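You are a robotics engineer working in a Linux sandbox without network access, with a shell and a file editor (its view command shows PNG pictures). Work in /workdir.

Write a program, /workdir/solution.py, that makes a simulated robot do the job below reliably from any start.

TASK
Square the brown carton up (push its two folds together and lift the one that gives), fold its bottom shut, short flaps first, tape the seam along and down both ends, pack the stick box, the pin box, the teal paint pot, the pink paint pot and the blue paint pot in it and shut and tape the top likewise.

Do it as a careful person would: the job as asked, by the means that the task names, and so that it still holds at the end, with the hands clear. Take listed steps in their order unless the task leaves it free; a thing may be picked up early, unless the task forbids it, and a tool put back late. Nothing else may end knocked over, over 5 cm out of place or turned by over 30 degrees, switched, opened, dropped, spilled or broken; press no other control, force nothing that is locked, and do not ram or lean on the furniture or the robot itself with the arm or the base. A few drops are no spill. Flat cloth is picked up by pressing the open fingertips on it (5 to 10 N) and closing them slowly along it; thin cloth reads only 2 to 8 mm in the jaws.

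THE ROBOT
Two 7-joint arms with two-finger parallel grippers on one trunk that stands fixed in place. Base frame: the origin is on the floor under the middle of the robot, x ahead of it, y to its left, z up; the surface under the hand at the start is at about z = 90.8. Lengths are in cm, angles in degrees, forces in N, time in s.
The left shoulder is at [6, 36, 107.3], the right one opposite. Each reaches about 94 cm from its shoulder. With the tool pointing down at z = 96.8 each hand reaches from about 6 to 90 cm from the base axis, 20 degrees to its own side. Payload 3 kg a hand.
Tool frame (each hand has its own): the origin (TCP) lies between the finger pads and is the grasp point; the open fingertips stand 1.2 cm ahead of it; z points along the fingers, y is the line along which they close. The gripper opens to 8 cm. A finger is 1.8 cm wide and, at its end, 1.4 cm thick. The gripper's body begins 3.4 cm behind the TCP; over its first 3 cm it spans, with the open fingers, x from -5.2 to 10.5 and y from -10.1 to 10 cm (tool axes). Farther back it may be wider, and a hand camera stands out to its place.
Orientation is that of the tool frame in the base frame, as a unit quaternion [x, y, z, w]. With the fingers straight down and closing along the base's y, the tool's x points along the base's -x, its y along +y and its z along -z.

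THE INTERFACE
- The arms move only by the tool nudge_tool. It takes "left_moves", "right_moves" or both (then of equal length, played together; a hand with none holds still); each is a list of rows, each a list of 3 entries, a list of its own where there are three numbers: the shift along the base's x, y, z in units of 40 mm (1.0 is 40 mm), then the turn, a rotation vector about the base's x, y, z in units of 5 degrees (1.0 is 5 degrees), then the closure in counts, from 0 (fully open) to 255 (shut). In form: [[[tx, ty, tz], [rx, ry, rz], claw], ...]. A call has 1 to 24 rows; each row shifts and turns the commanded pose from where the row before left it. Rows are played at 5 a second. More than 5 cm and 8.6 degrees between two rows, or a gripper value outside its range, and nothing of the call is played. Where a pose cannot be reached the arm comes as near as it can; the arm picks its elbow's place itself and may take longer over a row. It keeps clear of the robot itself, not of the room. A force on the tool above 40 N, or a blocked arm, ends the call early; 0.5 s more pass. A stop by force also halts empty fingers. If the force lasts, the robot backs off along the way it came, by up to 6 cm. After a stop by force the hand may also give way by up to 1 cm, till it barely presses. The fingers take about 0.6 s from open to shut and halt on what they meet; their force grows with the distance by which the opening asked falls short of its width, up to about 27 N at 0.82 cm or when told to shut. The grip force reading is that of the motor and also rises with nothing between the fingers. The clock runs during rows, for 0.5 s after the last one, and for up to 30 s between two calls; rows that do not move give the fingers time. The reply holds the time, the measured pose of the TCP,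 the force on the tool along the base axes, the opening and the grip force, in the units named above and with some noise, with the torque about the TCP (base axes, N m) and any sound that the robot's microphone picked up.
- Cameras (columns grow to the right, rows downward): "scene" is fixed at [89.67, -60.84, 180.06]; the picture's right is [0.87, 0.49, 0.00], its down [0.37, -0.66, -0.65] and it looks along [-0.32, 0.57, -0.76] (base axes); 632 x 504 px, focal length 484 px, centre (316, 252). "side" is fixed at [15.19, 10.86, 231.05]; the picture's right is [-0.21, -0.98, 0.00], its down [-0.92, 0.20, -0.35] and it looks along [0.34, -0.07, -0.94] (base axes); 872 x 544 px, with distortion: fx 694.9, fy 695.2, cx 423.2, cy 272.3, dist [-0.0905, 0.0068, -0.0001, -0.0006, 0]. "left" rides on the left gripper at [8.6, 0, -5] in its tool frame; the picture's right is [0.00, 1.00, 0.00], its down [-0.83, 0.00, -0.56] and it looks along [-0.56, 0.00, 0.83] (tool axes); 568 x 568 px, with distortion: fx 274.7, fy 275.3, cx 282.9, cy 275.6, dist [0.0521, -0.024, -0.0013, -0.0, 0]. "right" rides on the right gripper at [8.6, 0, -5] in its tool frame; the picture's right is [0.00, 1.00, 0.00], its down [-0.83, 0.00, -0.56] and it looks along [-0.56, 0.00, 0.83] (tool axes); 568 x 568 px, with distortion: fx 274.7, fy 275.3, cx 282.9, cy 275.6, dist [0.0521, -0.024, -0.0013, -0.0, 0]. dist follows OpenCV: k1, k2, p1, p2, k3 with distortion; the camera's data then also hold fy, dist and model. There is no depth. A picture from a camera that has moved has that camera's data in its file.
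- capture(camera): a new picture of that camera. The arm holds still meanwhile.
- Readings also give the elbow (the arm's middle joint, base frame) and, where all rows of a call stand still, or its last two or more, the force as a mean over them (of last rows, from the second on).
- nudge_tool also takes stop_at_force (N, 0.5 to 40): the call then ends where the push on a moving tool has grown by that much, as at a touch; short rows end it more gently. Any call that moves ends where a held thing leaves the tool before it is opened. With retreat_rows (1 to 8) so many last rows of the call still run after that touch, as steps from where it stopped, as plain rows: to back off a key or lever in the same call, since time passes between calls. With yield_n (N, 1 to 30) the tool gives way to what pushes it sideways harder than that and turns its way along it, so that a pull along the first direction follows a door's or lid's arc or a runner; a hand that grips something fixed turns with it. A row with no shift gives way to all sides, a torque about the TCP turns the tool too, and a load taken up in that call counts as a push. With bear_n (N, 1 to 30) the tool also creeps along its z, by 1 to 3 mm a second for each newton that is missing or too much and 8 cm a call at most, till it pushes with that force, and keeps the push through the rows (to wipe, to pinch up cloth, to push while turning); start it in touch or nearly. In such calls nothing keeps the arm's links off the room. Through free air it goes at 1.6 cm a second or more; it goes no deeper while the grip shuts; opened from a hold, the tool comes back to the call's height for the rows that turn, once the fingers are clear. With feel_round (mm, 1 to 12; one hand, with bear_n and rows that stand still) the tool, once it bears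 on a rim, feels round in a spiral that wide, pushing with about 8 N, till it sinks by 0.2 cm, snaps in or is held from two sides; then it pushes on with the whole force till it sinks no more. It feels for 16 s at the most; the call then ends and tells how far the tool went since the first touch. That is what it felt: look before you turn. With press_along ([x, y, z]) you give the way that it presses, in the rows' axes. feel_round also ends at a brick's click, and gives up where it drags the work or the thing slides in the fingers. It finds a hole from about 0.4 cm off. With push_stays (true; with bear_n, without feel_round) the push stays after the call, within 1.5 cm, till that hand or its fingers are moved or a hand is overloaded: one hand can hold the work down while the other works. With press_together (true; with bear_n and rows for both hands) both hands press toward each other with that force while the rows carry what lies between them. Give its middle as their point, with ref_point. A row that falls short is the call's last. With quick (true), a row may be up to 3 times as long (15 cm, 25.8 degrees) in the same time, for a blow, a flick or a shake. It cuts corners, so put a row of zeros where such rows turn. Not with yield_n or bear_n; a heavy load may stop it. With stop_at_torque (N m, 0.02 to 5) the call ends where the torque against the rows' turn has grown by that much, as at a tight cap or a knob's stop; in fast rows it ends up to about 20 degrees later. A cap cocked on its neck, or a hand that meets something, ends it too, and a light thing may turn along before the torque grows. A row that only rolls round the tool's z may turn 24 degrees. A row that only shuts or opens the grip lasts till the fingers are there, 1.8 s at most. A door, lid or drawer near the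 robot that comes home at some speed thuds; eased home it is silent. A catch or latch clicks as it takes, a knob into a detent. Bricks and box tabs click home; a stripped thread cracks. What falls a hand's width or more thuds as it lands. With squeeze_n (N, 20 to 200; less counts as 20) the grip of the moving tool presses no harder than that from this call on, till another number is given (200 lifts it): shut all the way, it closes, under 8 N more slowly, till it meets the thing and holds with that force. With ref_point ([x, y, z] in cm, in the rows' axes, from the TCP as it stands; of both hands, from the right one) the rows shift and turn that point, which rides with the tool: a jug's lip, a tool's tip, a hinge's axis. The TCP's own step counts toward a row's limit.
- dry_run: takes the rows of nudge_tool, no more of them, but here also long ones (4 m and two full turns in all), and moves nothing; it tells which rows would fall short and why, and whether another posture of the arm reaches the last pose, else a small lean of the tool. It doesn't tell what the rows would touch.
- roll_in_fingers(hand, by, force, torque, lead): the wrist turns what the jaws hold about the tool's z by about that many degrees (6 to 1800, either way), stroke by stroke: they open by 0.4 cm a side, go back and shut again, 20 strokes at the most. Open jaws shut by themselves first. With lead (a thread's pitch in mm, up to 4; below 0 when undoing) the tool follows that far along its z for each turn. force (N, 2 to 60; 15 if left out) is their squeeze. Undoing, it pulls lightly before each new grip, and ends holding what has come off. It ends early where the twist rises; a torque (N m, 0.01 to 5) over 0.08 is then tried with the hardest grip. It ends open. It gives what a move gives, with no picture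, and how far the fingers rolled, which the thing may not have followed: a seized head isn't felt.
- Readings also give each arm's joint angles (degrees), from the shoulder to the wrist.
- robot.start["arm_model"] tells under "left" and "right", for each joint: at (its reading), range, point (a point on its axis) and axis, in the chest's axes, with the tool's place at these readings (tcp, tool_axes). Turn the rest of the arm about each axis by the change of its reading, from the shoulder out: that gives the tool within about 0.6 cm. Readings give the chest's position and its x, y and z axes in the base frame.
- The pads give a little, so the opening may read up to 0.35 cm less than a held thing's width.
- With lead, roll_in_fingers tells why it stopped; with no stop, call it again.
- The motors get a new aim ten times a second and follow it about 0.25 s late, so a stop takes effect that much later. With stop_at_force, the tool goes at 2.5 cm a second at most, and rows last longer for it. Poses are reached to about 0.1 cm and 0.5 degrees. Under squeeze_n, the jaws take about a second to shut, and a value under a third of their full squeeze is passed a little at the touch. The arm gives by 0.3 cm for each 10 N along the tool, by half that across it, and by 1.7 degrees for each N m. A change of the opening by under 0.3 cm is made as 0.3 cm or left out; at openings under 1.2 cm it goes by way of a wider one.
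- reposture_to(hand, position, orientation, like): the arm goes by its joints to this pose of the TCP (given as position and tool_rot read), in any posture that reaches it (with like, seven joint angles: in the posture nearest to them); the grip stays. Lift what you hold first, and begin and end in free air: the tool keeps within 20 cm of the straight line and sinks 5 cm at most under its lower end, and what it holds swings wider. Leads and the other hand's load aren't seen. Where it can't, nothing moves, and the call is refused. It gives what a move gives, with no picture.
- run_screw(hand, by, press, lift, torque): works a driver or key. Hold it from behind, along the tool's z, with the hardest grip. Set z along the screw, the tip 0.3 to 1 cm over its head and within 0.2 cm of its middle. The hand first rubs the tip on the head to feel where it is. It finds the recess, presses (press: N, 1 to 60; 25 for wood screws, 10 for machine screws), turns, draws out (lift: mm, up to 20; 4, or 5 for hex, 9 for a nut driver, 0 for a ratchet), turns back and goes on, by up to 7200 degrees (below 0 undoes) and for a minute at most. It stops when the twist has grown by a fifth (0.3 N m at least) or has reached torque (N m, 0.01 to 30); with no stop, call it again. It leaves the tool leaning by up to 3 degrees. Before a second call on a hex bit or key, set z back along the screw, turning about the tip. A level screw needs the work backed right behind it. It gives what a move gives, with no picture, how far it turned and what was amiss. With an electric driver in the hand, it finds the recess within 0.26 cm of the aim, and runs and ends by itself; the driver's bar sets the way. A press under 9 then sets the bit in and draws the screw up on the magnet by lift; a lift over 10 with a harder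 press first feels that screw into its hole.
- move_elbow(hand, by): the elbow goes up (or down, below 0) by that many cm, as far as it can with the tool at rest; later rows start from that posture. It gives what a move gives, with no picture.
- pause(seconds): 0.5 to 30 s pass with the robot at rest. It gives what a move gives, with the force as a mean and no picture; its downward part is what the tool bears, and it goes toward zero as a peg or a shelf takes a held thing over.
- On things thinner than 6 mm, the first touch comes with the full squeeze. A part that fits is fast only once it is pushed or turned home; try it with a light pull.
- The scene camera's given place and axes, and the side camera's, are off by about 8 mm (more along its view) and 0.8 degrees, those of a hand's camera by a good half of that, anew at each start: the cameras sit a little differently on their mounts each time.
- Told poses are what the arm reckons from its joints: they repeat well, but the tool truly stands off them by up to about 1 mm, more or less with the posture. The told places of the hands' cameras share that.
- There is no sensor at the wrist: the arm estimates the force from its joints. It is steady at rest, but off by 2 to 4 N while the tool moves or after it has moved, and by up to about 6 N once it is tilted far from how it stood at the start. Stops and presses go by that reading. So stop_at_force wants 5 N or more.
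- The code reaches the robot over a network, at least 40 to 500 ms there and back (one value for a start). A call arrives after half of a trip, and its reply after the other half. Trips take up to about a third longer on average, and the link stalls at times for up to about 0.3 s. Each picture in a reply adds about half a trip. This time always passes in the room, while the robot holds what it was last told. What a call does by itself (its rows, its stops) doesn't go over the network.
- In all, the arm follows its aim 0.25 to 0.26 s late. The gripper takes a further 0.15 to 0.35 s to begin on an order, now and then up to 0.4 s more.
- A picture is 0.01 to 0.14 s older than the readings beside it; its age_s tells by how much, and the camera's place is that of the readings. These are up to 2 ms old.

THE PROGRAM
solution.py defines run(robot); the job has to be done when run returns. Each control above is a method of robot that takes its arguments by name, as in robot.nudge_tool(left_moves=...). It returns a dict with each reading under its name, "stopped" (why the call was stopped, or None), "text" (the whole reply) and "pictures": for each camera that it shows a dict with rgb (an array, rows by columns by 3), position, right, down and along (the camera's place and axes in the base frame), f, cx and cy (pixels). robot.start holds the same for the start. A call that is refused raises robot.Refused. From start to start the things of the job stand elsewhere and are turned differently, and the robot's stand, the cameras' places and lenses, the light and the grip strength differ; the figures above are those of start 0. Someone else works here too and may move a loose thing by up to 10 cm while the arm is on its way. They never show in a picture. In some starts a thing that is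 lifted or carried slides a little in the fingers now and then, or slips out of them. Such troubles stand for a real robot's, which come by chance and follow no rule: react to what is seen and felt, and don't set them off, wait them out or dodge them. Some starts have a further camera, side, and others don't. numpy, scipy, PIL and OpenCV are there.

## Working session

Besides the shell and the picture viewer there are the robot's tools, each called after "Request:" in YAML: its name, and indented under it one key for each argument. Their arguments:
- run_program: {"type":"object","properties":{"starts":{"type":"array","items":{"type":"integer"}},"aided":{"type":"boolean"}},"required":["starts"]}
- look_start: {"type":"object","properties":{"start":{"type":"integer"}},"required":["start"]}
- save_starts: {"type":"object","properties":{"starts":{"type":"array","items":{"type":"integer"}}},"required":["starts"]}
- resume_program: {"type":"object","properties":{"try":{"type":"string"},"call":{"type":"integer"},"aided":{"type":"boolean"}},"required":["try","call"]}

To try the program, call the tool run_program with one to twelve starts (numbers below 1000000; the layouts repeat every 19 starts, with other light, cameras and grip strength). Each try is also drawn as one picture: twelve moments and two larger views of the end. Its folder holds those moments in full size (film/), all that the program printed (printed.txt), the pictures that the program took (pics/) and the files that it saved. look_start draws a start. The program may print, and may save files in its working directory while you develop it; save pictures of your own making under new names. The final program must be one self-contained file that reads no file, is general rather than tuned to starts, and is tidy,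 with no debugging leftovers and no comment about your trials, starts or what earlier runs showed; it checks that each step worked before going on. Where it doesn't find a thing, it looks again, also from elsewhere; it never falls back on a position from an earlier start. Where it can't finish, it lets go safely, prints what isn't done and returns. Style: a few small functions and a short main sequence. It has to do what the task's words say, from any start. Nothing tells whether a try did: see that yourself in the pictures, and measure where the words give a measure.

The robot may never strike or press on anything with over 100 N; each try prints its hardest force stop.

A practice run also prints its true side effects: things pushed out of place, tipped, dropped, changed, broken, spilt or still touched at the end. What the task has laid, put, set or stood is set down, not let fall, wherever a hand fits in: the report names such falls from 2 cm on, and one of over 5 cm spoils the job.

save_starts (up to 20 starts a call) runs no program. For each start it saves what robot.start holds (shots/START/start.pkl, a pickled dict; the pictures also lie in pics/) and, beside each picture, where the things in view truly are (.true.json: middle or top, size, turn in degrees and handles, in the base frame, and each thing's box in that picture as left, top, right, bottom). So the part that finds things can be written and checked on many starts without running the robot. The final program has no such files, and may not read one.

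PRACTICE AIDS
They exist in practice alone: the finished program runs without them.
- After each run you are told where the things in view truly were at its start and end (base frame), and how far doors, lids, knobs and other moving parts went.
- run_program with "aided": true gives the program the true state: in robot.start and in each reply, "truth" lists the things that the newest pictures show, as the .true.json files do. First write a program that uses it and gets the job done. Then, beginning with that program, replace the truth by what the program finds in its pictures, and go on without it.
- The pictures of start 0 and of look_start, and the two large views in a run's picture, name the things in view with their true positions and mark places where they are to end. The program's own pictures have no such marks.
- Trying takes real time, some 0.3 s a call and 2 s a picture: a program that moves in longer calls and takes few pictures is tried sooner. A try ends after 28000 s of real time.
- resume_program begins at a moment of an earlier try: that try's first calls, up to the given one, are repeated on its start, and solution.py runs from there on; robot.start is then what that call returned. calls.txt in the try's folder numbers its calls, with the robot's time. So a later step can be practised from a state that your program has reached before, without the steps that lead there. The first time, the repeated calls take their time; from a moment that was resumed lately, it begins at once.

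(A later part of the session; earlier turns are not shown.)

Request:
run_program:
  starts: [105,106,108,109,110,111,112,113,115]
  aided: true

```text
start 105: the program ran to its end; ended at 1090 s after 438 calls; force stops 0; side effects: none; picture: runs/071_start105/film.png
truly, at the start (base frame, cm): brown carton middle [67.0, 8.3, 91.7], turned -80.0 degrees; stick box middle [86.7, 45.0, 92.9], turned 30.0 degrees; brown carton inside top [62.6, 7.5, 100.4], turned -80.0 degrees; pin box middle [70.5, 34.5, 93.3], turned -56.0 degrees; teal paint pot middle [56.8, 49.8, 93.5], turned -87.0 degrees; pink paint pot middle [57.3, 30.1, 93.5], turned -28.0 degrees; blue paint pot middle [64.2, -32.6, 93.5], turned -161.0 degrees; brown carton back bottom flap middle [60.7, -10.0, 92.7], turned to 0.0 degrees (shut 90.0, open 0.0); brown carton right bottom flap middle [61.6, -13.4, 92.0], turned to -0.0 degrees (shut 90.0, open 0.0); brown carton back wall middle [69.9, -8.4, 92.7], turned to 178.0 degrees (shut 90.0, open 0.0); brown carton right wall middle [70.5, -11.9, 92.0], turned to 2.0 degrees (shut 90.0, open 0.0); brown carton front bottom flap middle [57.8, 6.7, 91.7], turned to 0.0 degrees (shut 90.0, open 0.0); brown carton left bottom flap middle [57.5, 10.2, 92.4], turned to 0.0 degrees (shut 90.0, open 0.0); brown carton back top flap middle [79.1, -6.8, 92.7], turned to 0.0 degrees (shut 90.0, open 0.0); brown carton right top flap middle [79.4, -10.4, 92.0], turned to -0.0 degrees (shut 90.0, open 0.0); brown carton left wall middle [66.4, 11.8, 92.4], turned to 2.0 degrees (shut 90.0, open 0.0)
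truly, at the end (base frame, cm): brown carton middle [64.8, -6.9, 96.8], turned 169.0 degrees; stick box middle [66.3, 1.9, 93.3], turned -102.0 degrees; brown carton inside top [66.4, 1.6, 92.3], turned 169.0 degrees; pin box middle [58.2, 7.3, 94.0], turned 74.0 degrees; teal paint pot middle [57.0, 0.3, 94.2], turned -20.0 degrees; brown carton front top flap middle [65.6, -2.7, 101.8], turned to 90.2 degrees (shut 90.0, open 0.0); brown carton back top flap middle [66.8, 6.0, 101.8], turned to 90.3 degrees (shut 90.0, open 0.0); brown carton right top flap middle [58.5, 3.3, 101.4], turned to 90.0 degrees (shut 90.0, open 0.0); brown carton back wall middle [67.7, 10.2, 96.8], turned to 91.6 degrees (shut 90.0, open 0.0); brown carton left top flap middle [73.9, 0.1, 101.4], turned to 90.0 degrees (shut 90.0, open 0.0); brown carton right wall middle [54.3, 4.0, 96.8], turned to 88.4 degrees (shut 90.0, open 0.0); brown carton front bottom flap middle [65.6, -2.7, 91.7], turned to 90.0 degrees (shut 90.0, open 0.0); brown carton back bottom flap middle [66.8, 6.0, 91.7], turned to 90.0 degrees (shut 90.0, open 0.0); brown carton left wall middle [78.2, -0.7, 96.8], turned to 88.4 degrees (shut 90.0, open 0.0); brown carton left bottom flap middle [73.9, 0.1, 92.1], turned to 89.7 degrees (shut 90.0, open 0.0)
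truly, parts that move: brown carton back bottom flap turns from 90 (shut) to 0 (open) degrees: 0 at the start, 0 to 90.3 on the way, 90 at the end; brown carton right bottom flap turns from 90 (shut) to 0 (open) degrees: -0 at the start, -0.5 to 131.2 on the way, 89.7 at the end; brown carton back wall turns from 90 (shut) to 0 (open) degrees: 178 at the start, 86.1 to 178 on the way, 91.6 at the end; brown carton right wall turns from 90 (shut) to 0 (open) degrees: 2 at the start, 2 to 93.9 on the way, 88.4 at the end; brown carton front bottom flap turns from 90 (shut) to 0 (open) degrees: 0 at the start, 0 to 90.3 on the way, 90 at the end; brown carton left bottom flap turns from 90 (shut) to 0 (open) degrees: 0 at the start, -0.9 to 127.7 on the way, 89.7 at the end; brown carton back top flap turns from 90 (shut) to 0 (open) degrees: 0 at the start, -6.6 to 90.3 on the way, 90.3 at the end; brown carton right top flap turns from 90 (shut) to 0 (open) degrees: -0 at the start, -0 to 128.4 on the way, 90 at the end
done

start 106: the program ran to its end; ended at 1067 s after 466 calls; force stops 0; side effects: none; picture: runs/071_start106/film.png
truly, at the start (base frame, cm): brown carton middle [71.9, 5.8, 92.0], turned -86.0 degrees; stick box middle [93.8, 32.5, 93.2], turned 37.0 degrees; brown carton inside top [67.5, 5.4, 100.7], turned -86.0 degrees; pin box middle [75.9, 24.2, 93.6], turned 107.0 degrees; teal paint pot middle [60.0, 23.8, 93.8], turned 29.0 degrees; pink paint pot middle [77.9, 43.9, 93.8], turned -175.0 degrees; blue paint pot middle [59.4, -30.3, 93.8], turned -74.0 degrees; brown carton back bottom flap middle [63.8, -11.9, 93.0], turned to 0.0 degrees (shut 90.0, open 0.0); brown carton right bottom flap middle [64.5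, -15.4, 92.3], turned to -0.0 degrees (shut 90.0, open 0.0); brown carton back wall middle [73.2, -11.2, 93.0], turned to 178.0 degrees (shut 90.0, open 0.0); brown carton right wall middle [73.5, -14.7, 92.3], turned to 2.0 degrees (shut 90.0, open 0.0); brown carton front bottom flap middle [62.6, 5.1, 92.0], turned to 0.0 degrees (shut 90.0, open 0.0); brown carton left bottom flap middle [62.7, 8.6, 92.7], turned to 0.0 degrees (shut 90.0, open 0.0); brown carton back top flap middle [82.6, -10.5, 93.0], turned to 0.0 degrees (shut 90.0, open 0.0); brown carton left wall middle [71.7, 9.3, 92.7], turned to 2.0 degrees (shut 90.0, open 0.0); brown carton right top flap middle [82.4, -14.0, 92.3], turned to -0.0 degrees (shut 90.0, open 0.0)
truly, at the end (base frame, cm): brown carton middle [64.8, -12.5, 97.1], turned 169.0 degrees; stick box middle [66.2, -3.7, 93.6], turned -101.0 degrees; brown carton inside top [66.4, -4.0, 92.6], turned 169.0 degrees; pin box middle [56.8, -5.5, 94.4], turned 78.0 degrees; teal paint pot middle [74.4, -8.6, 94.6], turned 108.0 degrees; pink paint pot middle [58.1, 1.1, 94.6], turned -145.0 degrees; brown carton front top flap middle [65.6, -8.3, 102.1], turned to 90.2 degrees (shut 90.0, open 0.0); brown carton back top flap middle [66.7, 0.4, 102.1], turned to 90.3 degrees (shut 90.0, open 0.0); brown carton right top flap middle [58.5, -2.4, 101.8], turned to 90.0 degrees (shut 90.0, open 0.0); brown carton back wall middle [67.5, 4.6, 97.1], turned to 91.7 degrees (shut 90.0, open 0.0); brown carton left top flap middle [73.9, -5.5, 101.8], turned to 90.0 degrees (shut 90.0, open 0.0); brown carton right wall middle [54.2, -1.7, 97.1], turned to 88.3 degrees (shut 90.0, open 0.0); brown carton front bottom flap middle [65.6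, -8.3, 92.0], turned to 90.0 degrees (shut 90.0, open 0.0); brown carton back bottom flap middle [66.7, 0.4, 92.0], turned to 90.0 degrees (shut 90.0, open 0.0); brown carton left wall middle [78.1, -6.2, 97.1], turned to 88.3 degrees (shut 90.0, open 0.0); brown carton left bottom flap middle [73.9, -5.5, 92.4], turned to 89.7 degrees (shut 90.0, open 0.0)
truly, parts that move: brown carton back bottom flap turns from 90 (shut) to 0 (open) degrees: 0 at the start, -0.3 to 90.3 on the way, 90 at the end; brown carton right bottom flap turns from 90 (shut) to 0 (open) degrees: -0 at the start, -0.1 to 128.3 on the way, 89.7 at the end; brown carton back wall turns from 90 (shut) to 0 (open) degrees: 178 at the start, 85.7 to 178 on the way, 91.7 at the end; brown carton right wall turns from 90 (shut) to 0 (open) degrees: 2 at the start, 2 to 94.3 on the way, 88.3 at the end; brown carton front bottom flap turns from 90 (shut) to 0 (open) degrees: 0 at the start, -0.3 to 90.3 on the way, 90 at the end; brown carton left bottom flap turns from 90 (shut) to 0 (open) degrees: 0 at the start, -0.5 to 129.2 on the way, 89.7 at the end; brown carton back top flap turns from 90 (shut) to 0 (open) degrees: 0 at the start, -7 to 90.3 on the way, 90.3 at the end; brown carton left wall turns from 90 (shut) to 0 (open) degrees: 2 at the start, 2 to 94.3 on the way, 88.3 at the end
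Looking again: stopped in row 11 (left hand): the held thing left the tool; the commanded pose is now the measured one.
done

start 108: the program ran to its end; ended at 1004 s after 441 calls; force stops 0; side effects: kit carton back top is still touched; kit carton front top is still touched; picture: runs/071_start108/film.png
truly, at the start (base frame, cm): brown carton middle [76.5, 6.7, 90.9], turned -104.0 degrees; stick box middle [82.4, 38.3, 92.1], turned -45.0 degrees; brown carton inside top [72.2, 7.8, 99.6], turned -104.0 degrees; pin box middle [85.1, 25.9, 92.5], turned -170.0 degrees; teal paint pot middle [57.8, 42.4, 92.7], turned 75.0 degrees; pink paint pot middle [52.2, 25.1, 92.7], turned 46.0 degrees; blue paint pot middle [60.1, -41.1, 92.7], turned 88.0 degrees; brown carton back bottom flap middle [63.4, -7.5, 91.9], turned to 0.0 degrees (shut 90.0, open 0.0); brown carton right bottom flap middle [62.9, -11.0, 91.2], turned to -0.0 degrees (shut 90.0, open 0.0); brown carton back wall middle [72.5, -9.8, 91.9], turned to 178.0 degrees (shut 90.0, open 0.0); brown carton right wall middle [71.6, -13.2, 91.2], turned to 2.0 degrees (shut 90.0, open 0.0); brown carton left bottom flap middle [68.6, 12.3, 91.6], turned to 0.0 degrees (shut 90.0, open 0.0); brown carton front bottom flap middle [67.4, 9.0, 90.9], turned to 0.0 degrees (shut 90.0, open 0.0); brown carton right top flap middle [80.4, -15.3, 91.2], turned to -0.0 degrees (shut 90.0, open 0.0); brown carton back top flap middle [81.6, -12.0, 91.9], turned to 0.0 degrees (shut 90.0, open 0.0); brown carton left wall middle [77.3, 10.2, 91.6], turned to 2.0 degrees (shut 90.0, open 0.0)
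truly, at the end (base frame, cm): brown carton middle [64.9, -12.4, 95.9], turned 169.0 degrees; stick box middle [66.4, -3.5, 92.5], turned 79.0 degrees; pin box middle [56.8, -5.8, 93.2], turned 79.0 degrees; teal paint pot middle [57.8, 1.2, 93.4], turned -41.0 degrees; pink paint pot middle [74.5, -8.6, 93.4], turned 124.0 degrees; blue paint pot middle [75.7, -2.8, 93.4], turned -19.0 degrees; brown carton front top flap middle [65.7, -8.2, 101.5], turned to 83.5 degrees (shut 90.0, open 0.0); brown carton back top flap middle [66.9, 0.5, 101.4], turned to 85.0 degrees (shut 90.0, open 0.0); brown carton right top flap middle [58.6, -2.2, 100.7], turned to 89.6 degrees (shut 90.0, open 0.0); brown carton left top flap middle [74.0, -5.4, 100.7], turned to 89.5 degrees (shut 90.0, open 0.0); brown carton back wall middle [67.7, 4.7, 95.9], turned to 91.7 degrees (shut 90.0, open 0.0); brown carton front bottom flap middle [65.7, -8.2, 90.9], turned to 90.0 degrees (shut 90.0, open 0.0); brown carton back bottom flap middle [66.9, 0.5, 90.9], turned to 90.0 degrees (shut 90.0, open 0.0); brown carton right wall middle [54.4, -1.5, 95.9], turned to 88.3 degrees (shut 90.0, open 0.0); brown carton left bottom flap middle [74.0, -5.4, 91.3], turned to 89.7 degrees (shut 90.0, open 0.0); brown carton left wall middle [78.3, -6.1, 95.9], turned to 88.3 degrees (shut 90.0, open 0.0)
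truly, parts that move: brown carton back bottom flap turns from 90 (shut) to 0 (open) degrees: 0 at the start, -0.6 to 90.3 on the way, 90 at the end; brown carton right bottom flap turns from 90 (shut) to 0 (open) degrees: -0 at the start, -0.1 to 129.3 on the way, 89.7 at the end; brown carton back wall turns from 90 (shut) to 0 (open) degrees: 178 at the start, 85.8 to 178 on the way, 91.7 at the end; brown carton right wall turns from 90 (shut) to 0 (open) degrees: 2 at the start, 2 to 94.2 on the way, 88.3 at the end; brown carton left bottom flap turns from 90 (shut) to 0 (open) degrees: 0 at the start, -1.1 to 128.6 on the way, 89.7 at the end; brown carton front bottom flap turns from 90 (shut) to 0 (open) degrees: 0 at the start, -0.1 to 90.3 on the way, 90 at the end; brown carton right top flap turns from 90 (shut) to 0 (open) degrees: -0 at the start, -0.2 to 127.2 on the way, 89.6 at the end; brown carton back top flap turns from 90 (shut) to 0 (open) degrees: 0 at the start, -6.8 to 90.3 on the way, 85 at the end
Looking again: the blue paint pot has been moved.
Looking again: stopped in row 16 (right hand): the held thing left the tool; the commanded pose is now the measured one.
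FAILED 1003.2 can't see the tape gun [('tape_seam', 1047), ('use_gun', 1027), ('keep_at', 647), ('find_all', 624), ('find_all', 624)]

start 109: the program ran to its end; ended at 1122 s after 465 calls; force stops 0; side effects: none; picture: runs/071_start109/film.png
truly, at the start (base frame, cm): brown carton middle [72.2, 2.3, 91.0], turned -84.0 degrees; stick box middle [79.1, 23.7, 92.2], turned -13.0 degrees; brown carton inside top [67.7, 1.8, 99.7], turned -84.0 degrees; pin box middle [74.9, 42.4, 92.6], turned -73.0 degrees; teal paint pot middle [63.3, 44.1, 92.8], turned 149.0 degrees; pink paint pot middle [58.2, 32.7, 92.8], turned 35.0 degrees; blue paint pot middle [55.7, -29.9, 92.8], turned 30.0 degrees; brown carton back bottom flap middle [64.6, -15.6, 92.0], turned to 0.0 degrees (shut 90.0, open 0.0); brown carton front bottom flap middle [62.8, 1.3, 91.0], turned to 0.0 degrees (shut 90.0, open 0.0); brown carton right bottom flap middle [65.4, -19.0, 91.3], turned to -0.0 degrees (shut 90.0, open 0.0); brown carton left bottom flap middle [62.9, 4.8, 91.7], turned to 0.0 degrees (shut 90.0, open 0.0); brown carton back wall middle [73.9, -14.6, 92.0], turned to 178.0 degrees (shut 90.0, open 0.0); brown carton right wall middle [74.3, -18.1, 91.3], turned to 2.0 degrees (shut 90.0, open 0.0); brown carton left wall middle [71.8, 5.8, 91.7], turned to 2.0 degrees (shut 90.0, open 0.0); brown carton back top flap middle [83.3, -13.6, 92.0], turned to 0.0 degrees (shut 90.0, open 0.0); brown carton front top flap middle [81.5, 3.3, 91.0], turned to 0.0 degrees (shut 90.0, open 0.0)
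truly, at the end (base frame, cm): brown carton middle [64.7, -11.6, 96.1], turned 169.0 degrees; stick box middle [66.1, -2.8, 92.6], turned -100.0 degrees; brown carton inside top [66.3, -3.0, 91.6], turned 169.0 degrees; pin box middle [56.6, -4.8, 93.4], turned -101.0 degrees; teal paint pot middle [74.5, -7.5, 93.6], turned -177.0 degrees; pink paint pot middle [57.6, 2.2, 93.6], turned -68.0 degrees; blue paint pot middle [75.5, -1.7, 93.6], turned -73.0 degrees; brown carton front top flap middle [65.5, -7.3, 101.1], turned to 90.2 degrees (shut 90.0, open 0.0); brown carton back top flap middle [66.7, 1.3, 101.1], turned to 90.3 degrees (shut 90.0, open 0.0); brown carton right top flap middle [58.4, -1.4, 100.8], turned to 90.0 degrees (shut 90.0, open 0.0); brown carton back wall middle [67.5, 5.6, 96.1], turned to 91.6 degrees (shut 90.0, open 0.0); brown carton left top flap middle [73.8, -4.6, 100.8], turned to 90.0 degrees (shut 90.0, open 0.0); brown carton right wall middle [54.1, -0.7, 96.1], turned to 88.4 degrees (shut 90.0, open 0.0); brown carton front bottom flap middle [65.5, -7.3, 91.0], turned to 90.0 degrees (shut 90.0, open 0.0); brown carton back bottom flap middle [66.7, 1.3, 91.0], turned to 90.0 degrees (shut 90.0, open 0.0); brown carton left wall middle [78.1, -5.2, 96.1], turned to 88.4 degrees (shut 90.0, open 0.0)
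truly, parts that move: brown carton back bottom flap turns from 90 (shut) to 0 (open) degrees: 0 at the start, -0.5 to 90.3 on the way, 90 at the end; brown carton front bottom flap turns from 90 (shut) to 0 (open) degrees: 0 at the start, 0 to 90.3 on the way, 90 at the end; brown carton right bottom flap turns from 90 (shut) to 0 (open) degrees: -0 at the start, -0.1 to 130.1 on the way, 89.7 at the end; brown carton left bottom flap turns from 90 (shut) to 0 (open) degrees: 0 at the start, 0 to 128.1 on the way, 89.7 at the end; brown carton back wall turns from 90 (shut) to 0 (open) degrees: 178 at the start, 85.7 to 178 on the way, 91.6 at the end; brown carton right wall turns from 90 (shut) to 0 (open) degrees: 2 at the start, 2 to 94.3 on the way, 88.4 at the end; brown carton left wall turns from 90 (shut) to 0 (open) degrees: 2 at the start, 2 to 94.4 on the way, 88.4 at the end; brown carton back top flap turns from 90 (shut) to 0 (open) degrees: 0 at the start, -6.8 to 90.3 on the way, 90.3 at the end
Looking again: stopped in row 6 (left hand): the held thing left the tool; the commanded pose is now the measured one.
done

start 110: the program ran to its end; ended at 1196 s after 435 calls; force stops 0; side effects: none; picture: runs/071_start110/film.png
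truly, at the start (base frame, cm): brown carton middle [60.7, 9.9, 90.4], turned -89.0 degrees; stick box middle [85.9, 29.6, 91.6], turned 85.0 degrees; brown carton inside top [56.2, 9.8, 99.0], turned -89.0 degrees; pin box middle [61.1, 43.9, 92.0], turned 161.0 degrees; teal paint pot middle [68.8, 30.0, 92.2], turned -79.0 degrees; pink paint pot middle [81.5, 45.4, 92.2], turned -57.0 degrees; blue paint pot middle [52.1, -23.6, 92.2], turned -143.0 degrees; brown carton back wall middle [61.1, -7.1, 91.3], turned to 178.0 degrees (shut 90.0, open 0.0); brown carton back bottom flap middle [51.7, -7.3, 91.3], turned to 0.0 degrees (shut 90.0, open 0.0); brown carton back top flap middle [70.5, -6.8, 91.3], turned to 0.0 degrees (shut 90.0, open 0.0); blue tape gun middle [72.7, -33.3, 93.1], turned 6.0 degrees; brown carton front bottom flap middle [51.3, 9.7, 90.4], turned to 0.0 degrees (shut 90.0, open 0.0); brown carton front top flap middle [70.0, 10.1, 90.4], turned to 0.0 degrees (shut 90.0, open 0.0); brown carton left wall middle [60.6, 13.4, 91.0], turned to 2.0 degrees (shut 90.0, open 0.0); brown carton left bottom flap middle [51.6, 13.2, 91.0], turned to 0.0 degrees (shut 90.0, open 0.0); brown carton left top flap middle [69.6, 13.6, 91.0], turned to 0.0 degrees (shut 90.0, open 0.0)
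truly, at the end (base frame, cm): brown carton middle [65.9, -10.7, 95.4], turned 171.0 degrees; stick box middle [67.2, -1.7, 91.9], turned -99.0 degrees; brown carton inside top [67.3, -2.2, 91.0], turned 171.0 degrees; pin box middle [57.8, -3.8, 92.7], turned 81.0 degrees; teal paint pot middle [75.5, -6.8, 92.9], turned 6.0 degrees; pink paint pot middle [58.8, 2.7, 92.9], turned 161.0 degrees; blue paint pot middle [76.1, -0.2, 92.9], turned -90.0 degrees; brown carton front top flap middle [66.6, -6.5, 100.5], turned to 90.2 degrees (shut 90.0, open 0.0); brown carton back top flap middle [67.5, 2.2, 100.5], turned to 90.3 degrees (shut 90.0, open 0.0); brown carton right top flap middle [59.3, -0.7, 100.1], turned to 90.0 degrees (shut 90.0, open 0.0); brown carton back wall middle [68.2, 6.5, 95.4], turned to 91.6 degrees (shut 90.0, open 0.0); brown carton left top flap middle [74.8, -3.5, 100.1], turned to 90.0 degrees (shut 90.0, open 0.0); brown carton right wall middle [55.0, -0.1, 95.4], turned to 88.4 degrees (shut 90.0, open 0.0); brown carton front bottom flap middle [66.6, -6.5, 90.4], turned to 90.0 degrees (shut 90.0, open 0.0); blue tape gun middle [73.2, -33.7, 93.1], turned 5.0 degrees; brown carton back bottom flap middle [67.5, 2.2, 90.4], turned to 90.0 degrees (shut 90.0, open 0.0)
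truly, parts that move: brown carton back wall turns from 90 (shut) to 0 (open) degrees: 178 at the start, 85.7 to 178 on the way, 91.6 at the end; brown carton back bottom flap turns from 90 (shut) to 0 (open) degrees: 0 at the start, -0.2 to 90.3 on the way, 90 at the end; brown carton back top flap turns from 90 (shut) to 0 (open) degrees: 0 at the start, -6.7 to 90.3 on the way, 90.3 at the end; brown carton front bottom flap turns from 90 (shut) to 0 (open) degrees: 0 at the start, -0.3 to 90.3 on the way, 90 at the end; brown carton front top flap turns from 90 (shut) to 0 (open) degrees: 0 at the start, -7.8 to 90.3 on the way, 90.2 at the end; brown carton left wall turns from 90 (shut) to 0 (open) degrees: 2 at the start, 2 to 94.3 on the way, 88.4 at the end; brown carton left bottom flap turns from 90 (shut) to 0 (open) degrees: 0 at the start, -0.5 to 129 on the way, 89.7 at the end; brown carton left top flap turns from 90 (shut) to 0 (open) degrees: 0 at the start, 0 to 129.2 on the way, 90 at the end
done

start 111: the program ran to its end; ended at 1153 s after 455 calls; force stops 0; side effects: none; picture: runs/071_start111/film.png
truly, at the start (base frame, cm): brown carton middle [63.6, -4.6, 90.3], turned -85.0 degrees; stick box middle [80.3, 26.3, 91.5], turned 36.0 degrees; brown carton inside top [59.2, -5.1, 99.0], turned -85.0 degrees; pin box middle [71.4, 15.7, 91.9], turned 175.0 degrees; teal paint pot middle [81.1, 5.8, 92.1], turned 95.0 degrees; pink paint pot middle [67.1, 33.4, 92.1], turned 9.0 degrees; blue paint pot middle [53.5, -39.7, 92.1], turned -47.0 degrees; brown carton back bottom flap middle [55.8, -22.4, 91.3], turned to 0.0 degrees (shut 90.0, open 0.0); brown carton back wall middle [65.2, -21.5, 91.3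], turned to 178.0 degrees (shut 90.0, open 0.0); brown carton right bottom flap middle [56.6, -25.9, 90.6], turned to -0.0 degrees (shut 90.0, open 0.0); brown carton front bottom flap middle [54.2, -5.5, 90.3], turned to 0.0 degrees (shut 90.0, open 0.0); brown carton right wall middle [65.5, -25.1, 90.6], turned to 2.0 degrees (shut 90.0, open 0.0); brown carton left bottom flap middle [54.3, -2.0, 91.0], turned to 0.0 degrees (shut 90.0, open 0.0); brown carton left wall middle [63.3, -1.1, 91.0], turned to 2.0 degrees (shut 90.0, open 0.0); brown carton back top flap middle [74.5, -20.7, 91.3], turned to 0.0 degrees (shut 90.0, open 0.0); brown carton right top flap middle [74.5, -24.2, 90.6], turned to -0.0 degrees (shut 90.0, open 0.0)
truly, at the end (base frame, cm): brown carton middle [64.9, -12.4, 95.3], turned 170.0 degrees; stick box middle [66.3, -3.8, 91.9], turned -101.0 degrees; brown carton inside top [66.5, -3.8, 90.9], turned 170.0 degrees; pin box middle [58.2, 1.5, 92.6], turned 77.0 degrees; teal paint pot middle [57.1, -5.6, 92.8], turned 48.0 degrees; blue paint pot middle [75.6, -2.3, 92.8], turned -145.0 degrees; brown carton front top flap middle [65.7, -8.1, 100.4], turned to 90.2 degrees (shut 90.0, open 0.0); brown carton back top flap middle [66.8, 0.5, 100.4], turned to 90.3 degrees (shut 90.0, open 0.0); brown carton right top flap middle [58.5, -2.3, 100.0], turned to 90.0 degrees (shut 90.0, open 0.0); brown carton back wall middle [67.5, 4.8, 95.3], turned to 91.7 degrees (shut 90.0, open 0.0); brown carton left top flap middle [73.9, -5.3, 100.0], turned to 90.0 degrees (shut 90.0, open 0.0); brown carton right wall middle [54.2, -1.6, 95.3], turned to 88.3 degrees (shut 90.0, open 0.0); brown carton back bottom flap middle [66.8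, 0.5, 90.3], turned to 90.0 degrees (shut 90.0, open 0.0); brown carton front bottom flap middle [65.7, -8.1, 90.3], turned to 90.0 degrees (shut 90.0, open 0.0); brown carton left wall middle [78.2, -6.0, 95.3], turned to 88.3 degrees (shut 90.0, open 0.0); brown carton left bottom flap middle [73.9, -5.3, 90.7], turned to 89.7 degrees (shut 90.0, open 0.0)
truly, parts that move: brown carton back bottom flap turns from 90 (shut) to 0 (open) degrees: 0 at the start, -0.7 to 90.3 on the way, 90 at the end; brown carton back wall turns from 90 (shut) to 0 (open) degrees: 178 at the start, 86.4 to 178 on the way, 91.7 at the end; brown carton right bottom flap turns from 90 (shut) to 0 (open) degrees: -0 at the start, -0 to 128.5 on the way, 89.7 at the end; brown carton front bottom flap turns from 90 (shut) to 0 (open) degrees: 0 at the start, 0 to 90.3 on the way, 90 at the end; brown carton right wall turns from 90 (shut) to 0 (open) degrees: 2 at the start, 2 to 93.6 on the way, 88.3 at the end; brown carton left bottom flap turns from 90 (shut) to 0 (open) degrees: 0 at the start, -0.3 to 129.5 on the way, 89.7 at the end; brown carton left wall turns from 90 (shut) to 0 (open) degrees: 2 at the start, 2 to 93.6 on the way, 88.3 at the end; brown carton back top flap turns from 90 (shut) to 0 (open) degrees: 0 at the start, -6.6 to 90.3 on the way, 90.3 at the end
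done

start 112: the program ran to its end; ended at 1287 s after 521 calls; force stops 0; side effects: none; picture: runs/071_start112/film.png
truly, at the start (base frame, cm): brown carton middle [69.0, 10.4, 91.7], turned -80.0 degrees; stick box middle [86.8, 32.7, 92.9], turned 10.0 degrees; brown carton inside top [64.6, 9.7, 100.4], turned -80.0 degrees; pin box middle [66.4, 30.1, 93.3], turned -73.0 degrees; teal paint pot middle [82.3, 43.2, 93.5], turned -18.0 degrees; pink paint pot middle [67.5, 44.5, 93.5], turned -82.0 degrees; blue paint pot middle [66.8, -23.6, 93.5], turned -92.0 degrees; brown carton back bottom flap middle [62.8, -7.9, 92.7], turned to 0.0 degrees (shut 90.0, open 0.0); brown carton right bottom flap middle [63.8, -11.3, 92.0], turned to -0.0 degrees (shut 90.0, open 0.0); brown carton left bottom flap middle [59.6, 12.3, 92.4], turned to 0.0 degrees (shut 90.0, open 0.0); brown carton left wall middle [68.4, 13.9, 92.4], turned to 2.0 degrees (shut 90.0, open 0.0); brown carton front bottom flap middle [59.8, 8.8, 91.7], turned to 0.0 degrees (shut 90.0, open 0.0); brown carton back wall middle [72.0, -6.3, 92.7], turned to 178.0 degrees (shut 90.0, open 0.0); brown carton left top flap middle [77.3, 15.5, 92.4], turned to 0.0 degrees (shut 90.0, open 0.0)
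truly, at the end (base frame, cm): brown carton middle [66.8, -12.0, 96.8], turned 169.0 degrees; stick box middle [68.0, -3.2, 93.3], turned -101.0 degrees; brown carton inside top [68.4, -3.5, 92.3], turned 169.0 degrees; pin box middle [58.6, -5.2, 94.1], turned -101.0 degrees; teal paint pot middle [76.3, -8.3, 94.3], turned 58.0 degrees; pink paint pot middle [60.0, 1.6, 94.3], turned 27.0 degrees; blue paint pot middle [77.8, -2.1, 94.3], turned -103.0 degrees; brown carton front top flap middle [67.6, -7.8, 101.8], turned to 90.2 degrees (shut 90.0, open 0.0); brown carton back top flap middle [68.8, 0.9, 101.8], turned to 90.3 degrees (shut 90.0, open 0.0); brown carton right top flap middle [60.5, -1.9, 101.4], turned to 90.0 degrees (shut 90.0, open 0.0); brown carton back wall middle [69.7, 5.1, 96.8], turned to 91.6 degrees (shut 90.0, open 0.0); brown carton left top flap middle [75.9, -5.0, 101.4], turned to 90.0 degrees (shut 90.0, open 0.0); brown carton right wall middle [56.3, -1.1, 96.8], turned to 88.4 degrees (shut 90.0, open 0.0); brown carton front bottom flap middle [67.6, -7.8, 91.7], turned to 90.0 degrees (shut 90.0, open 0.0); brown carton back bottom flap middle [68.8, 0.9, 91.7], turned to 90.0 degrees (shut 90.0, open 0.0); brown carton left wall middle [80.2, -5.8, 96.8], turned to 88.4 degrees (shut 90.0, open 0.0)
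truly, parts that move: brown carton back bottom flap turns from 90 (shut) to 0 (open) degrees: 0 at the start, -0.3 to 90.3 on the way, 90 at the end; brown carton right bottom flap turns from 90 (shut) to 0 (open) degrees: -0 at the start, -0.2 to 129.7 on the way, 89.7 at the end; brown carton left bottom flap turns from 90 (shut) to 0 (open) degrees: 0 at the start, -1.1 to 128.2 on the way, 89.7 at the end; brown carton left wall turns from 90 (shut) to 0 (open) degrees: 2 at the start, 2 to 94 on the way, 88.4 at the end; brown carton front bottom flap turns from 90 (shut) to 0 (open) degrees: 0 at the start, 0 to 90.3 on the way, 90 at the end; brown carton back wall turns from 90 (shut) to 0 (open) degrees: 178 at the start, 86 to 178 on the way, 91.6 at the end; brown carton left top flap turns from 90 (shut) to 0 (open) degrees: 0 at the start, 0 to 130.3 on the way, 90 at the end; brown carton front top flap turns from 90 (shut) to 0 (open) degrees: 0 at the start, -8.6 to 90.3 on the way, 90.2 at the end
done

start 113: the program ran to its end; ended at 1682 s after 836 calls; force stops 0; side effects: none; picture: runs/071_start113/film.png
truly, at the start (base frame, cm): brown carton middle [72.1, 5.8, 91.7], turned -83.0 degrees; stick box middle [98.4, 29.4, 92.9], turned -106.0 degrees; brown carton inside top [67.6, 5.3, 100.3], turned -83.0 degrees; pin box middle [76.1, 26.7, 93.3], turned 62.0 degrees; teal paint pot middle [53.7, 20.2, 93.5], turned 157.0 degrees; pink paint pot middle [65.8, 26.4, 93.5], turned -111.0 degrees; blue paint pot middle [61.9, -43.9, 93.5], turned -134.0 degrees; brown carton right bottom flap middle [65.7, -15.6, 92.0], turned to -0.0 degrees (shut 90.0, open 0.0); brown carton back bottom flap middle [64.9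, -12.2, 92.7], turned to 0.0 degrees (shut 90.0, open 0.0); brown carton right wall middle [74.6, -14.5, 92.0], turned to 2.0 degrees (shut 90.0, open 0.0); brown carton back wall middle [74.2, -11.0, 92.7], turned to 178.0 degrees (shut 90.0, open 0.0); brown carton right top flap middle [83.5, -13.4, 92.0], turned to -0.0 degrees (shut 90.0, open 0.0); brown carton back top flap middle [83.5, -9.9, 92.7], turned to 0.0 degrees (shut 90.0, open 0.0); brown carton left bottom flap middle [62.7, 8.2, 92.4], turned to 0.0 degrees (shut 90.0, open 0.0); blue tape gun middle [82.7, -39.1, 94.4], turned 15.0 degrees; brown carton front bottom flap middle [62.8, 4.7, 91.7], turned to 0.0 degrees (shut 90.0, open 0.0)
truly, at the end (base frame, cm): brown carton middle [53.9, -4.1, 96.7], turned 90.0 degrees; stick box middle [98.7, 23.8, 93.1], turned -105.0 degrees; brown carton inside top [62.5, -4.2, 92.3], turned 90.0 degrees; pin box middle [59.0, 5.1, 94.0], turned 0.0 degrees; teal paint pot middle [59.2, -12.7, 94.2], turned 8.0 degrees; pink paint pot middle [66.1, 5.1, 94.2], turned 61.0 degrees; blue paint pot middle [65.7, -12.6, 94.2], turned 45.0 degrees; brown carton right top flap middle [62.6, 8.3, 105.7], turned to -0.2 degrees (shut 90.0, open 0.0); brown carton left top flap middle [62.5, -16.1, 105.7], turned to 0.0 degrees (shut 90.0, open 0.0); brown carton front top flap middle [53.3, -4.1, 106.1], turned to -6.8 degrees (shut 90.0, open 0.0); brown carton back top flap middle [71.7, -3.8, 106.1], turned to -6.7 degrees (shut 90.0, open 0.0); brown carton right wall middle [62.6, 8.3, 96.7], turned to 88.4 degrees (shut 90.0, open 0.0); brown carton left wall middle [62.5, -16.1, 96.7], turned to 88.4 degrees (shut 90.0, open 0.0); brown carton right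 bottom flap middle [62.7, 3.9, 92.1], turned to 89.8 degrees (shut 90.0, open 0.0); brown carton left bottom flap middle [62.4, -11.8, 92.1], turned to 89.8 degrees (shut 90.0, open 0.0); brown carton back wall middle [71.2, -3.8, 96.7], turned to 91.6 degrees (shut 90.0, open 0.0)
truly, parts that move: brown carton right bottom flap turns from 90 (shut) to 0 (open) degrees: -0 at the start, -0.5 to 127.8 on the way, 89.8 at the end; brown carton back bottom flap turns from 90 (shut) to 0 (open) degrees: 0 at the start, -0.3 to 90.3 on the way, 90.1 at the end; brown carton right wall turns from 90 (shut) to 0 (open) degrees: 2 at the start, 2 to 94.6 on the way, 88.4 at the end; brown carton back wall turns from 90 (shut) to 0 (open) degrees: 178 at the start, 85.4 to 178 on the way, 91.6 at the end; brown carton right top flap turns from 90 (shut) to 0 (open) degrees: -0 at the start, -0.2 to -0 on the way, -0.2 at the end; brown carton back top flap turns from 90 (shut) to 0 (open) degrees: 0 at the start, -6.7 to 2 on the way, -6.7 at the end; brown carton left bottom flap turns from 90 (shut) to 0 (open) degrees: 0 at the start, -1 to 129.6 on the way, 89.8 at the end; brown carton front bottom flap turns from 90 (shut) to 0 (open) degrees: 0 at the start, -0.3 to 90.3 on the way, 90.1 at the end
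Looking again: the blue paint pot has been moved.
Looking again: the stick box has been moved.
Looking again: the stick box has been moved.
Looking again: the stick box has been moved.
Looking again: the stick box has been moved.
Looking again: the fingers met something above the stick box.
Looking again: the stick box has been moved.
Looking again: the stick box has been moved.
Looking again: the fingers met something above the stick box.
Looking again: the stick box has been moved.
Looking again: the stick box has been moved.
Looking again: the fingers met something above the stick box.
Looking again: the fingers met something above the stick box.
Looking again: the stick box has been moved.
Looking again: the stick box has been moved.
Looking again: the stick box has been moved.
Looking again: the stick box has been moved.
Looking again: the stick box has been moved.
Looking again: the stick box has been moved.
FAILED 1680.3 can't get at the stick box [('pack', 1388), ('keep_at', 638), ('pack_one', 1363), ('park_first', 1288)]

start 115: the program ran to its end; ended at 1148 s after 502 calls; force stops 0; side effects: none; picture: runs/071_start115/film.png
truly, at the start (base frame, cm): brown carton middle [70.2, 19.4, 91.4], turned -89.0 degrees; stick box middle [89.4, 48.9, 92.6], turned 148.0 degrees; brown carton inside top [65.7, 19.3, 100.0], turned -89.0 degrees; pin box middle [64.2, 38.7, 93.0], turned 107.0 degrees; teal paint pot middle [65.8, 53.0, 93.2], turned 111.0 degrees; pink paint pot middle [74.9, 55.3, 93.2], turned -168.0 degrees; blue paint pot middle [55.3, -23.6, 93.2], turned -67.0 degrees; brown carton back bottom flap middle [61.0, 2.3, 92.3], turned to 0.0 degrees (shut 90.0, open 0.0); brown carton right bottom flap middle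 [61.4, -1.2, 91.7], turned to -0.0 degrees (shut 90.0, open 0.0); brown carton back wall middle [70.4, 2.4, 92.3], turned to 178.0 degrees (shut 90.0, open 0.0); brown carton right wall middle [70.4, -1.1, 91.7], turned to 2.0 degrees (shut 90.0, open 0.0); brown carton front bottom flap middle [60.8, 19.3, 91.4], turned to 0.0 degrees (shut 90.0, open 0.0); brown carton left bottom flap middle [61.1, 22.8, 92.1], turned to 0.0 degrees (shut 90.0, open 0.0); brown carton left wall middle [70.1, 22.9, 92.1], turned to 2.0 degrees (shut 90.0, open 0.0); brown carton back top flap middle [79.8, 2.5, 92.3], turned to 0.0 degrees (shut 90.0, open 0.0); brown carton right top flap middle [79.4, -1.0, 91.7], turned to -0.0 degrees (shut 90.0, open 0.0)
truly, at the end (base frame, cm): brown carton middle [64.8, -4.5, 96.4], turned 169.0 degrees; stick box middle [66.2, 4.7, 92.9], turned 79.0 degrees; brown carton inside top [66.4, 4.0, 92.0], turned 169.0 degrees; pin box middle [56.7, 2.5, 93.7], turned 79.0 degrees; teal paint pot middle [74.2, -0.6, 93.9], turned -169.0 degrees; pink paint pot middle [58.0, 9.1, 93.9], turned 88.0 degrees; blue paint pot middle [75.5, 5.5, 93.9], turned -166.0 degrees; brown carton front top flap middle [65.6, -0.3, 101.5], turned to 90.2 degrees (shut 90.0, open 0.0); brown carton back top flap middle [66.6, 8.4, 101.5], turned to 90.3 degrees (shut 90.0, open 0.0); brown carton right top flap middle [58.4, 5.7, 101.1], turned to 90.0 degrees (shut 90.0, open 0.0); brown carton back wall middle [67.4, 12.6, 96.4], turned to 92.3 degrees (shut 90.0, open 0.0); brown carton left top flap middle [73.8, 2.4, 101.1], turned to 90.0 degrees (shut 90.0, open 0.0); brown carton right wall middle [54.1, 6.4, 96.4], turned to 87.7 degrees (shut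 90.0, open 0.0); brown carton front bottom flap middle [65.6, -0.3, 91.4], turned to 90.0 degrees (shut 90.0, open 0.0); brown carton back bottom flap middle [66.6, 8.4, 91.4], turned to 90.0 degrees (shut 90.0, open 0.0); brown carton left wall middle [78.1, 1.8, 96.4], turned to 87.7 degrees (shut 90.0, open 0.0)
truly, parts that move: brown carton back bottom flap turns from 90 (shut) to 0 (open) degrees: 0 at the start, -0.3 to 90.3 on the way, 90 at the end; brown carton right bottom flap turns from 90 (shut) to 0 (open) degrees: -0 at the start, -0.5 to 129.4 on the way, 89.7 at the end; brown carton back wall turns from 90 (shut) to 0 (open) degrees: 178 at the start, 85.4 to 178 on the way, 92.3 at the end; brown carton right wall turns from 90 (shut) to 0 (open) degrees: 2 at the start, 2 to 94.6 on the way, 87.7 at the end; brown carton front bottom flap turns from 90 (shut) to 0 (open) degrees: 0 at the start, -0.3 to 90.3 on the way, 90 at the end; brown carton left bottom flap turns from 90 (shut) to 0 (open) degrees: 0 at the start, -0.1 to 129.6 on the way, 89.7 at the end; brown carton left wall turns from 90 (shut) to 0 (open) degrees: 2 at the start, 2 to 94.6 on the way, 87.7 at the end; brown carton back top flap turns from 90 (shut) to 0 (open) degrees: 0 at the start, -6.8 to 90.3 on the way, 90.3 at the end
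Looking again: stopped in row 7 (right hand): the held thing left the tool; the commanded pose is now the measured one.
Looking again: stopped in row 5 (left hand): the held thing left the tool; the commanded pose is now the measured one.
Looking again: the stick box has been moved.
done
```

```bash
cd /workdir; python3 dev/sum.py 071 | grep -v "  park" | cut -c1-230
```

```text
     force       gun [0.21 0.01 2.74] tool [-4.9  1.7  1.7] [81.0, -1.4, 127.9] 92 [ 0.3  0.6 -4.5]
     force       gun [ 0.42 -0.02  2.01] tool [-4.9  1.7  2.4] [85.2, -28.5, 96.3] 8 [ 1.  -0.9 -0.8]
     force       gun [0.07 0.01 2.82] tool [-4.8  1.7  1.5] [80.9, -1.2, 119.5] 91 [-0.3 -1.9 -3.8]
     force       gun [0.34 0.03 2.34] tool [-4.9  1.7  2.1] [85.9, -28.9, 95.5] 4 [ 0.   0.  -3.1]
071_start105 ['tape_seam1'] rips 0212902003128030 grip 24.6 err {'pink': 0.1, 'cart': 0.2, 'tape': 0.3, 'blue': 0.1, 'pin ': 0.1, 'teal': 0.2, 'stic': 0.3} carton 0.5 share 0.64 corner 88.2 89.3 ['[0.49 0.55 0.68]', '[0.65 0.67 0.
     force       gun [-0.05  0.04  2.82] tool [-4.6  1.8  1.5] [80.2, -6.5, 128.8] 90 [-2.3  1.3 -4.1]
     force       gun [ 0.29 -0.03  2.5 ] tool [-4.9  1.7  1.9] [81.9, -35.6, 95.5] 1 [-0.9  1.  -5.5]
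     Looking again: stopped in row 11 (left hand): the held thing left the tool; the commanded pose is now the measured one.
     force       gun [0.14 0.05 2.64] tool [-4.8  1.8  1.7] [80.9, -6.5, 120.1] 91 [-2.8  1.  -4.3]
     force       gun [0.45 0.04 2.47] tool [-5.   1.8  2. ] [82.5, -35.7, 96.6] 4 [ 0.1  2.1 -4. ]
071_start106 ['tape_seam1'] rips 0212902003138030 grip 27.0 err {'teal': 0.1, 'cart': 0.1, 'tape': 0.2, 'blue': 0.1, 'pink': 0.1, 'pin ': 0.2, 'stic': 0.4} carton 0.5 share 0.66 corner 87.5 90.0 ['[0.54 0.56 0.67]', '[0.64 0.64 0.
     force       gun [-0.04 -0.02  2.8 ] tool [-4.7  1.7  1.5] [80.3, -6.6, 127.4] 90 [ 0.   0.  -3.1]
     force       gun [0.06 0.03 2.77] tool [-4.7  1.8  1.6] [81.7, -34.5, 95.6] 0 [-0.5  1.  -3.7]
     Looking again: the blue paint pot has been moved.
     Looking again: stopped in row 16 (right hand): the held thing left the tool; the commanded pose is now the measured one.
     FAILED 1003.2 can't see the tape gun [('tape_seam', 1047), ('use_gun', 1027), ('keep_at', 647), ('find_all', 624), ('find_all', 624)]
071_start108 ['fold_shut1'] rips 03029030 grip 41.7 err {'cart': 0.1, 'tape': 0.2, 'blue': 0.3, 'teal': 0.1, 'pink': 0.1, 'pin ': 0.2, 'stic': 0.3} carton 0.5 share 0.71 corner 87.7 89.8 ['[0.48 0.52 0.67]']
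     Looking again: stopped in row 6 (left hand): the held thing left the tool; the commanded pose is now the measured one.
     force       gun [ 0.25 -0.05  2.26] tool [-4.8  1.7  2.1] [80.9, -5.4, 127.4] 96 [-3.6  1.2 -3.1]
     force       gun [0.52 0.04 2.27] tool [-5.   1.8  2.2] [77.8, -33.6, 96.5] 2 [-0.6  0.  -3.1]
     force       gun [ 0.2  -0.02  2.75] tool [-4.9  1.7  1.6] [80.8, -5.5, 119.1] 90 [-2.4  0.1 -3.2]
     force       gun [0.41 0.05 2.57] tool [-5.   1.8  1.9] [77.6, -34.3, 95.2] 1 [-1.2  1.1 -3.2]
071_start109 ['tape_seam1'] rips 0302903003038030 grip 29.3 err {'cart': 0.1, 'stic': 0.2, 'blue': 0.1, 'teal': 0.1, 'pink': 0.1, 'pin ': 0.3, 'tape': 0.2} carton 0.4 share 0.75 corner 87.8 89.8 ['[0.56 0.59 0.67]', '[0.67 0.71 0.
     force       gun [ 0.05 -0.    2.95] tool [-4.8  1.7  1.4] [80.9, -5.0, 126.9] 90 [ 1.4 -0.5 -3.8]
     force       gun [0.17 0.1  3.  ] tool [-4.9  1.8  1.4] [73.0, -33.4, 95.6] 1 [-0.2 -0.3 -2.3]
     force       gun [0.05 0.02 2.86] tool [-4.8  1.7  1.5] [81.1, -4.5, 118.5] 90 [-0.3 -1.2 -2.5]
     force       gun [0.06 0.09 2.86] tool [-4.8  1.8  1.5] [73.3, -33.6, 95.3] 2 [-0.2  0.  -1.2]
071_start110 ['tape_seam1'] rips 0312903003029040 grip 42.6 err {'teal': 0.1, 'cart': 0.1, 'tape': 0.1, 'blue': 0, 'pink': 0.1, 'pin ': 0.2, 'stic': 0.1} carton 0.6 share 0.62 corner 87.6 88.8 ['[0.43 0.45 0.53]', '[0.51 0.52 0.58
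     force       gun [-0.02 -0.04  2.82] tool [-4.7  1.7  1.5] [80.3, -6.6, 127.0] 90 [-4.6  1.  -4.2]
     force       gun [0.06 0.07 2.9 ] tool [-4.8  1.8  1.5] [75.0, -49.0, 95.2] 0 [ 0.   0.1 -1.9]
     force       gun [-0.06 -0.01  2.79] tool [-4.6  1.7  1.5] [81.1, -6.4, 118.5] 90 [-3.7  1.7 -4.7]
     force       gun [-0.12  0.07  2.92] tool [-4.6  1.8  1.4] [75.4, -49.0, 95.2] 1 [-1.5  0.  -3.5]
071_start111 ['tape_seam1'] rips 0302903003129030 grip 39.7 err {'teal': 0.1, 'pin ': 0.2, 'cart': 0.1, 'tape': 0.1, 'blue': 0.2, 'pink': 0.1, 'stic': 0.1} carton 0.5 share 0.67 corner 87.7 88.8 ['[0.5  0.51 0.58]', '[0.58 0.61 0.
     force       gun [0.11 0.03 2.45] tool [-4.7  1.8  1.9] [83.7, -5.1, 128.3] 94 [-2.6 -1.  -2.7]
     force       gun [0.34 0.02 2.03] tool [-4.8  1.7  2.4] [86.3, -33.8, 96.8] 6 [-0.4 -2.1 -2.6]
     force       gun [ 0.15 -0.03  2.48] tool [-4.7  1.7  1.9] [82.9, -5.8, 128.3] 94 [-2.9  0.2 -3.7]
     force       gun [ 0.46 -0.    2.2 ] tool [-4.9  1.7  2.2] [86.6, -34.2, 97.1] 6 [ 0.1 -2.2 -4.1]
     force squeeze 560.0  (66.4, -11.7, 105.2, -11.0, 90) [2.7, 6.3, 1.8] [-7.7, -9.6, 28.8] 7.99 7.99  r[0.14, -0.76, 1.1]
     force       gun [0.05 0.   2.65] tool [-4.7  1.7  1.7] [82.8, -5.8, 119.8] 93 [-3.2 -1.8 -4.5]
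     force       gun [ 0.41 -0.03  2.17] tool [-4.9  1.7  2.3] [87.2, -35.2, 96.4] 5 [-2.1 -0.2 -3.7]
     force       gun [-0.01 -0.02  2.47] tool [-4.6  1.7  1.9] [82.7, -5.6, 119.9] 93 [-3.5 -1.  -4.5]
     force       gun [ 0.29 -0.01  2.22] tool [-4.8  1.7  2.2] [87.5, -35.3, 96.6] 6 [-1.6 -1.3 -3.4]
071_start112 ['tape_seam1'] rips 03029000020290000203801003138010 grip 20.9 err {'pin ': 0.3, 'cart': 0.1, 'tape': 0.2, 'blue': 0.1, 'teal': 0.1, 'pink': 0.1, 'stic': 0.2} carton 1.1 share 0.57 corner 88.4 89.7 ['[0.49 0.58 0.73]'
     force       gun [ 0.23 -0.01  2.69] tool [-4.9  1.7  1.7] [81.0, -6.8, 128.2] 91 [-5.5 -0.1 -1.3]
     force       gun [0.45 0.03 2.59] tool [-5.1  1.7  1.9] [82.6, -39.2, 97.0] 5 [ 1.1 -0.6 -4. ]
     Looking again: the blue paint pot has been moved.
     Looking again: the stick box has been moved.
     Looking again: the stick box has been moved.
     Looking again: the stick box has been moved.
     Looking again: the stick box has been moved.
     Looking again: the fingers met something above the stick box.
     Looking again: the stick box has been moved.
     Looking again: the stick box has been moved.
     Looking again: the fingers met something above the stick box.
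     Looking again: the stick box has been moved.
     Looking again: the stick box has been moved.
     Looking again: the fingers met something above the stick box.
     Looking again: the fingers met something above the stick box.
     Looking again: the stick box has been moved.
     Looking again: the stick box has been moved.
     Looking again: the stick box has been moved.
     Looking again: the stick box has been moved.
     Looking again: the stick box has been moved.
     Looking again: the stick box has been moved.
     FAILED 1680.3 can't get at the stick box [('pack', 1388), ('keep_at', 638), ('pack_one', 1363), ('park_first', 1288)]
071_start113 ['turn_upright1'] rips 03029020 grip 27.2 err {'pin ': 0.2, 'cart': 0.1, 'tape': 0.2, 'blue': 0, 'teal': 0.1, 'pink': 0.1, 'stic': 0.4} carton 0.5 share 0.67 corner 87.5 89.8 ['[0.5  0.54 0.64]']
     force       gun [0.21 0.05 2.44] tool [-4.8  1.8  1.9] [80.5, 1.3, 128.0] 95 [ 2.2  0.1 -4.2]
     Looking again: stopped in row 7 (right hand): the held thing left the tool; the commanded pose is now the measured one.
     force       gun [0.16 0.01 2.27] tool [-4.7  1.7  2.1] [77.2, -22.8, 95.5] 5 [ 0.7  1.7 -2.9]
     Looking again: stopped in row 5 (left hand): the held thing left the tool; the commanded pose is now the measured one.
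     Looking again: the stick box has been moved.
     force       gun [ 0.18 -0.02  2.22] tool [-4.7  1.7  2.1] [81.1, 1.8, 119.5] 96 [ 2.1  0.  -4.4]
     force       gun [0.46 0.01 1.8 ] tool [-4.8  1.7  2.6] [78.0, -22.9, 96.3] 6 [ 0.   1.4 -3.5]
071_start115 ['tape_seam1'] rips 0302902003029030 grip 22.5 err {'pin ': 0.3, 'cart': 0.1, 'tape': 29.6, 'blue': 0.2, 'stic': 18.7, 'teal': 0.1, 'pink': 0.3} carton 0.6 share 0.62 corner 87.7 88.7 ['[0.43 0.45 0.58]', '[0.52 0.52 
```

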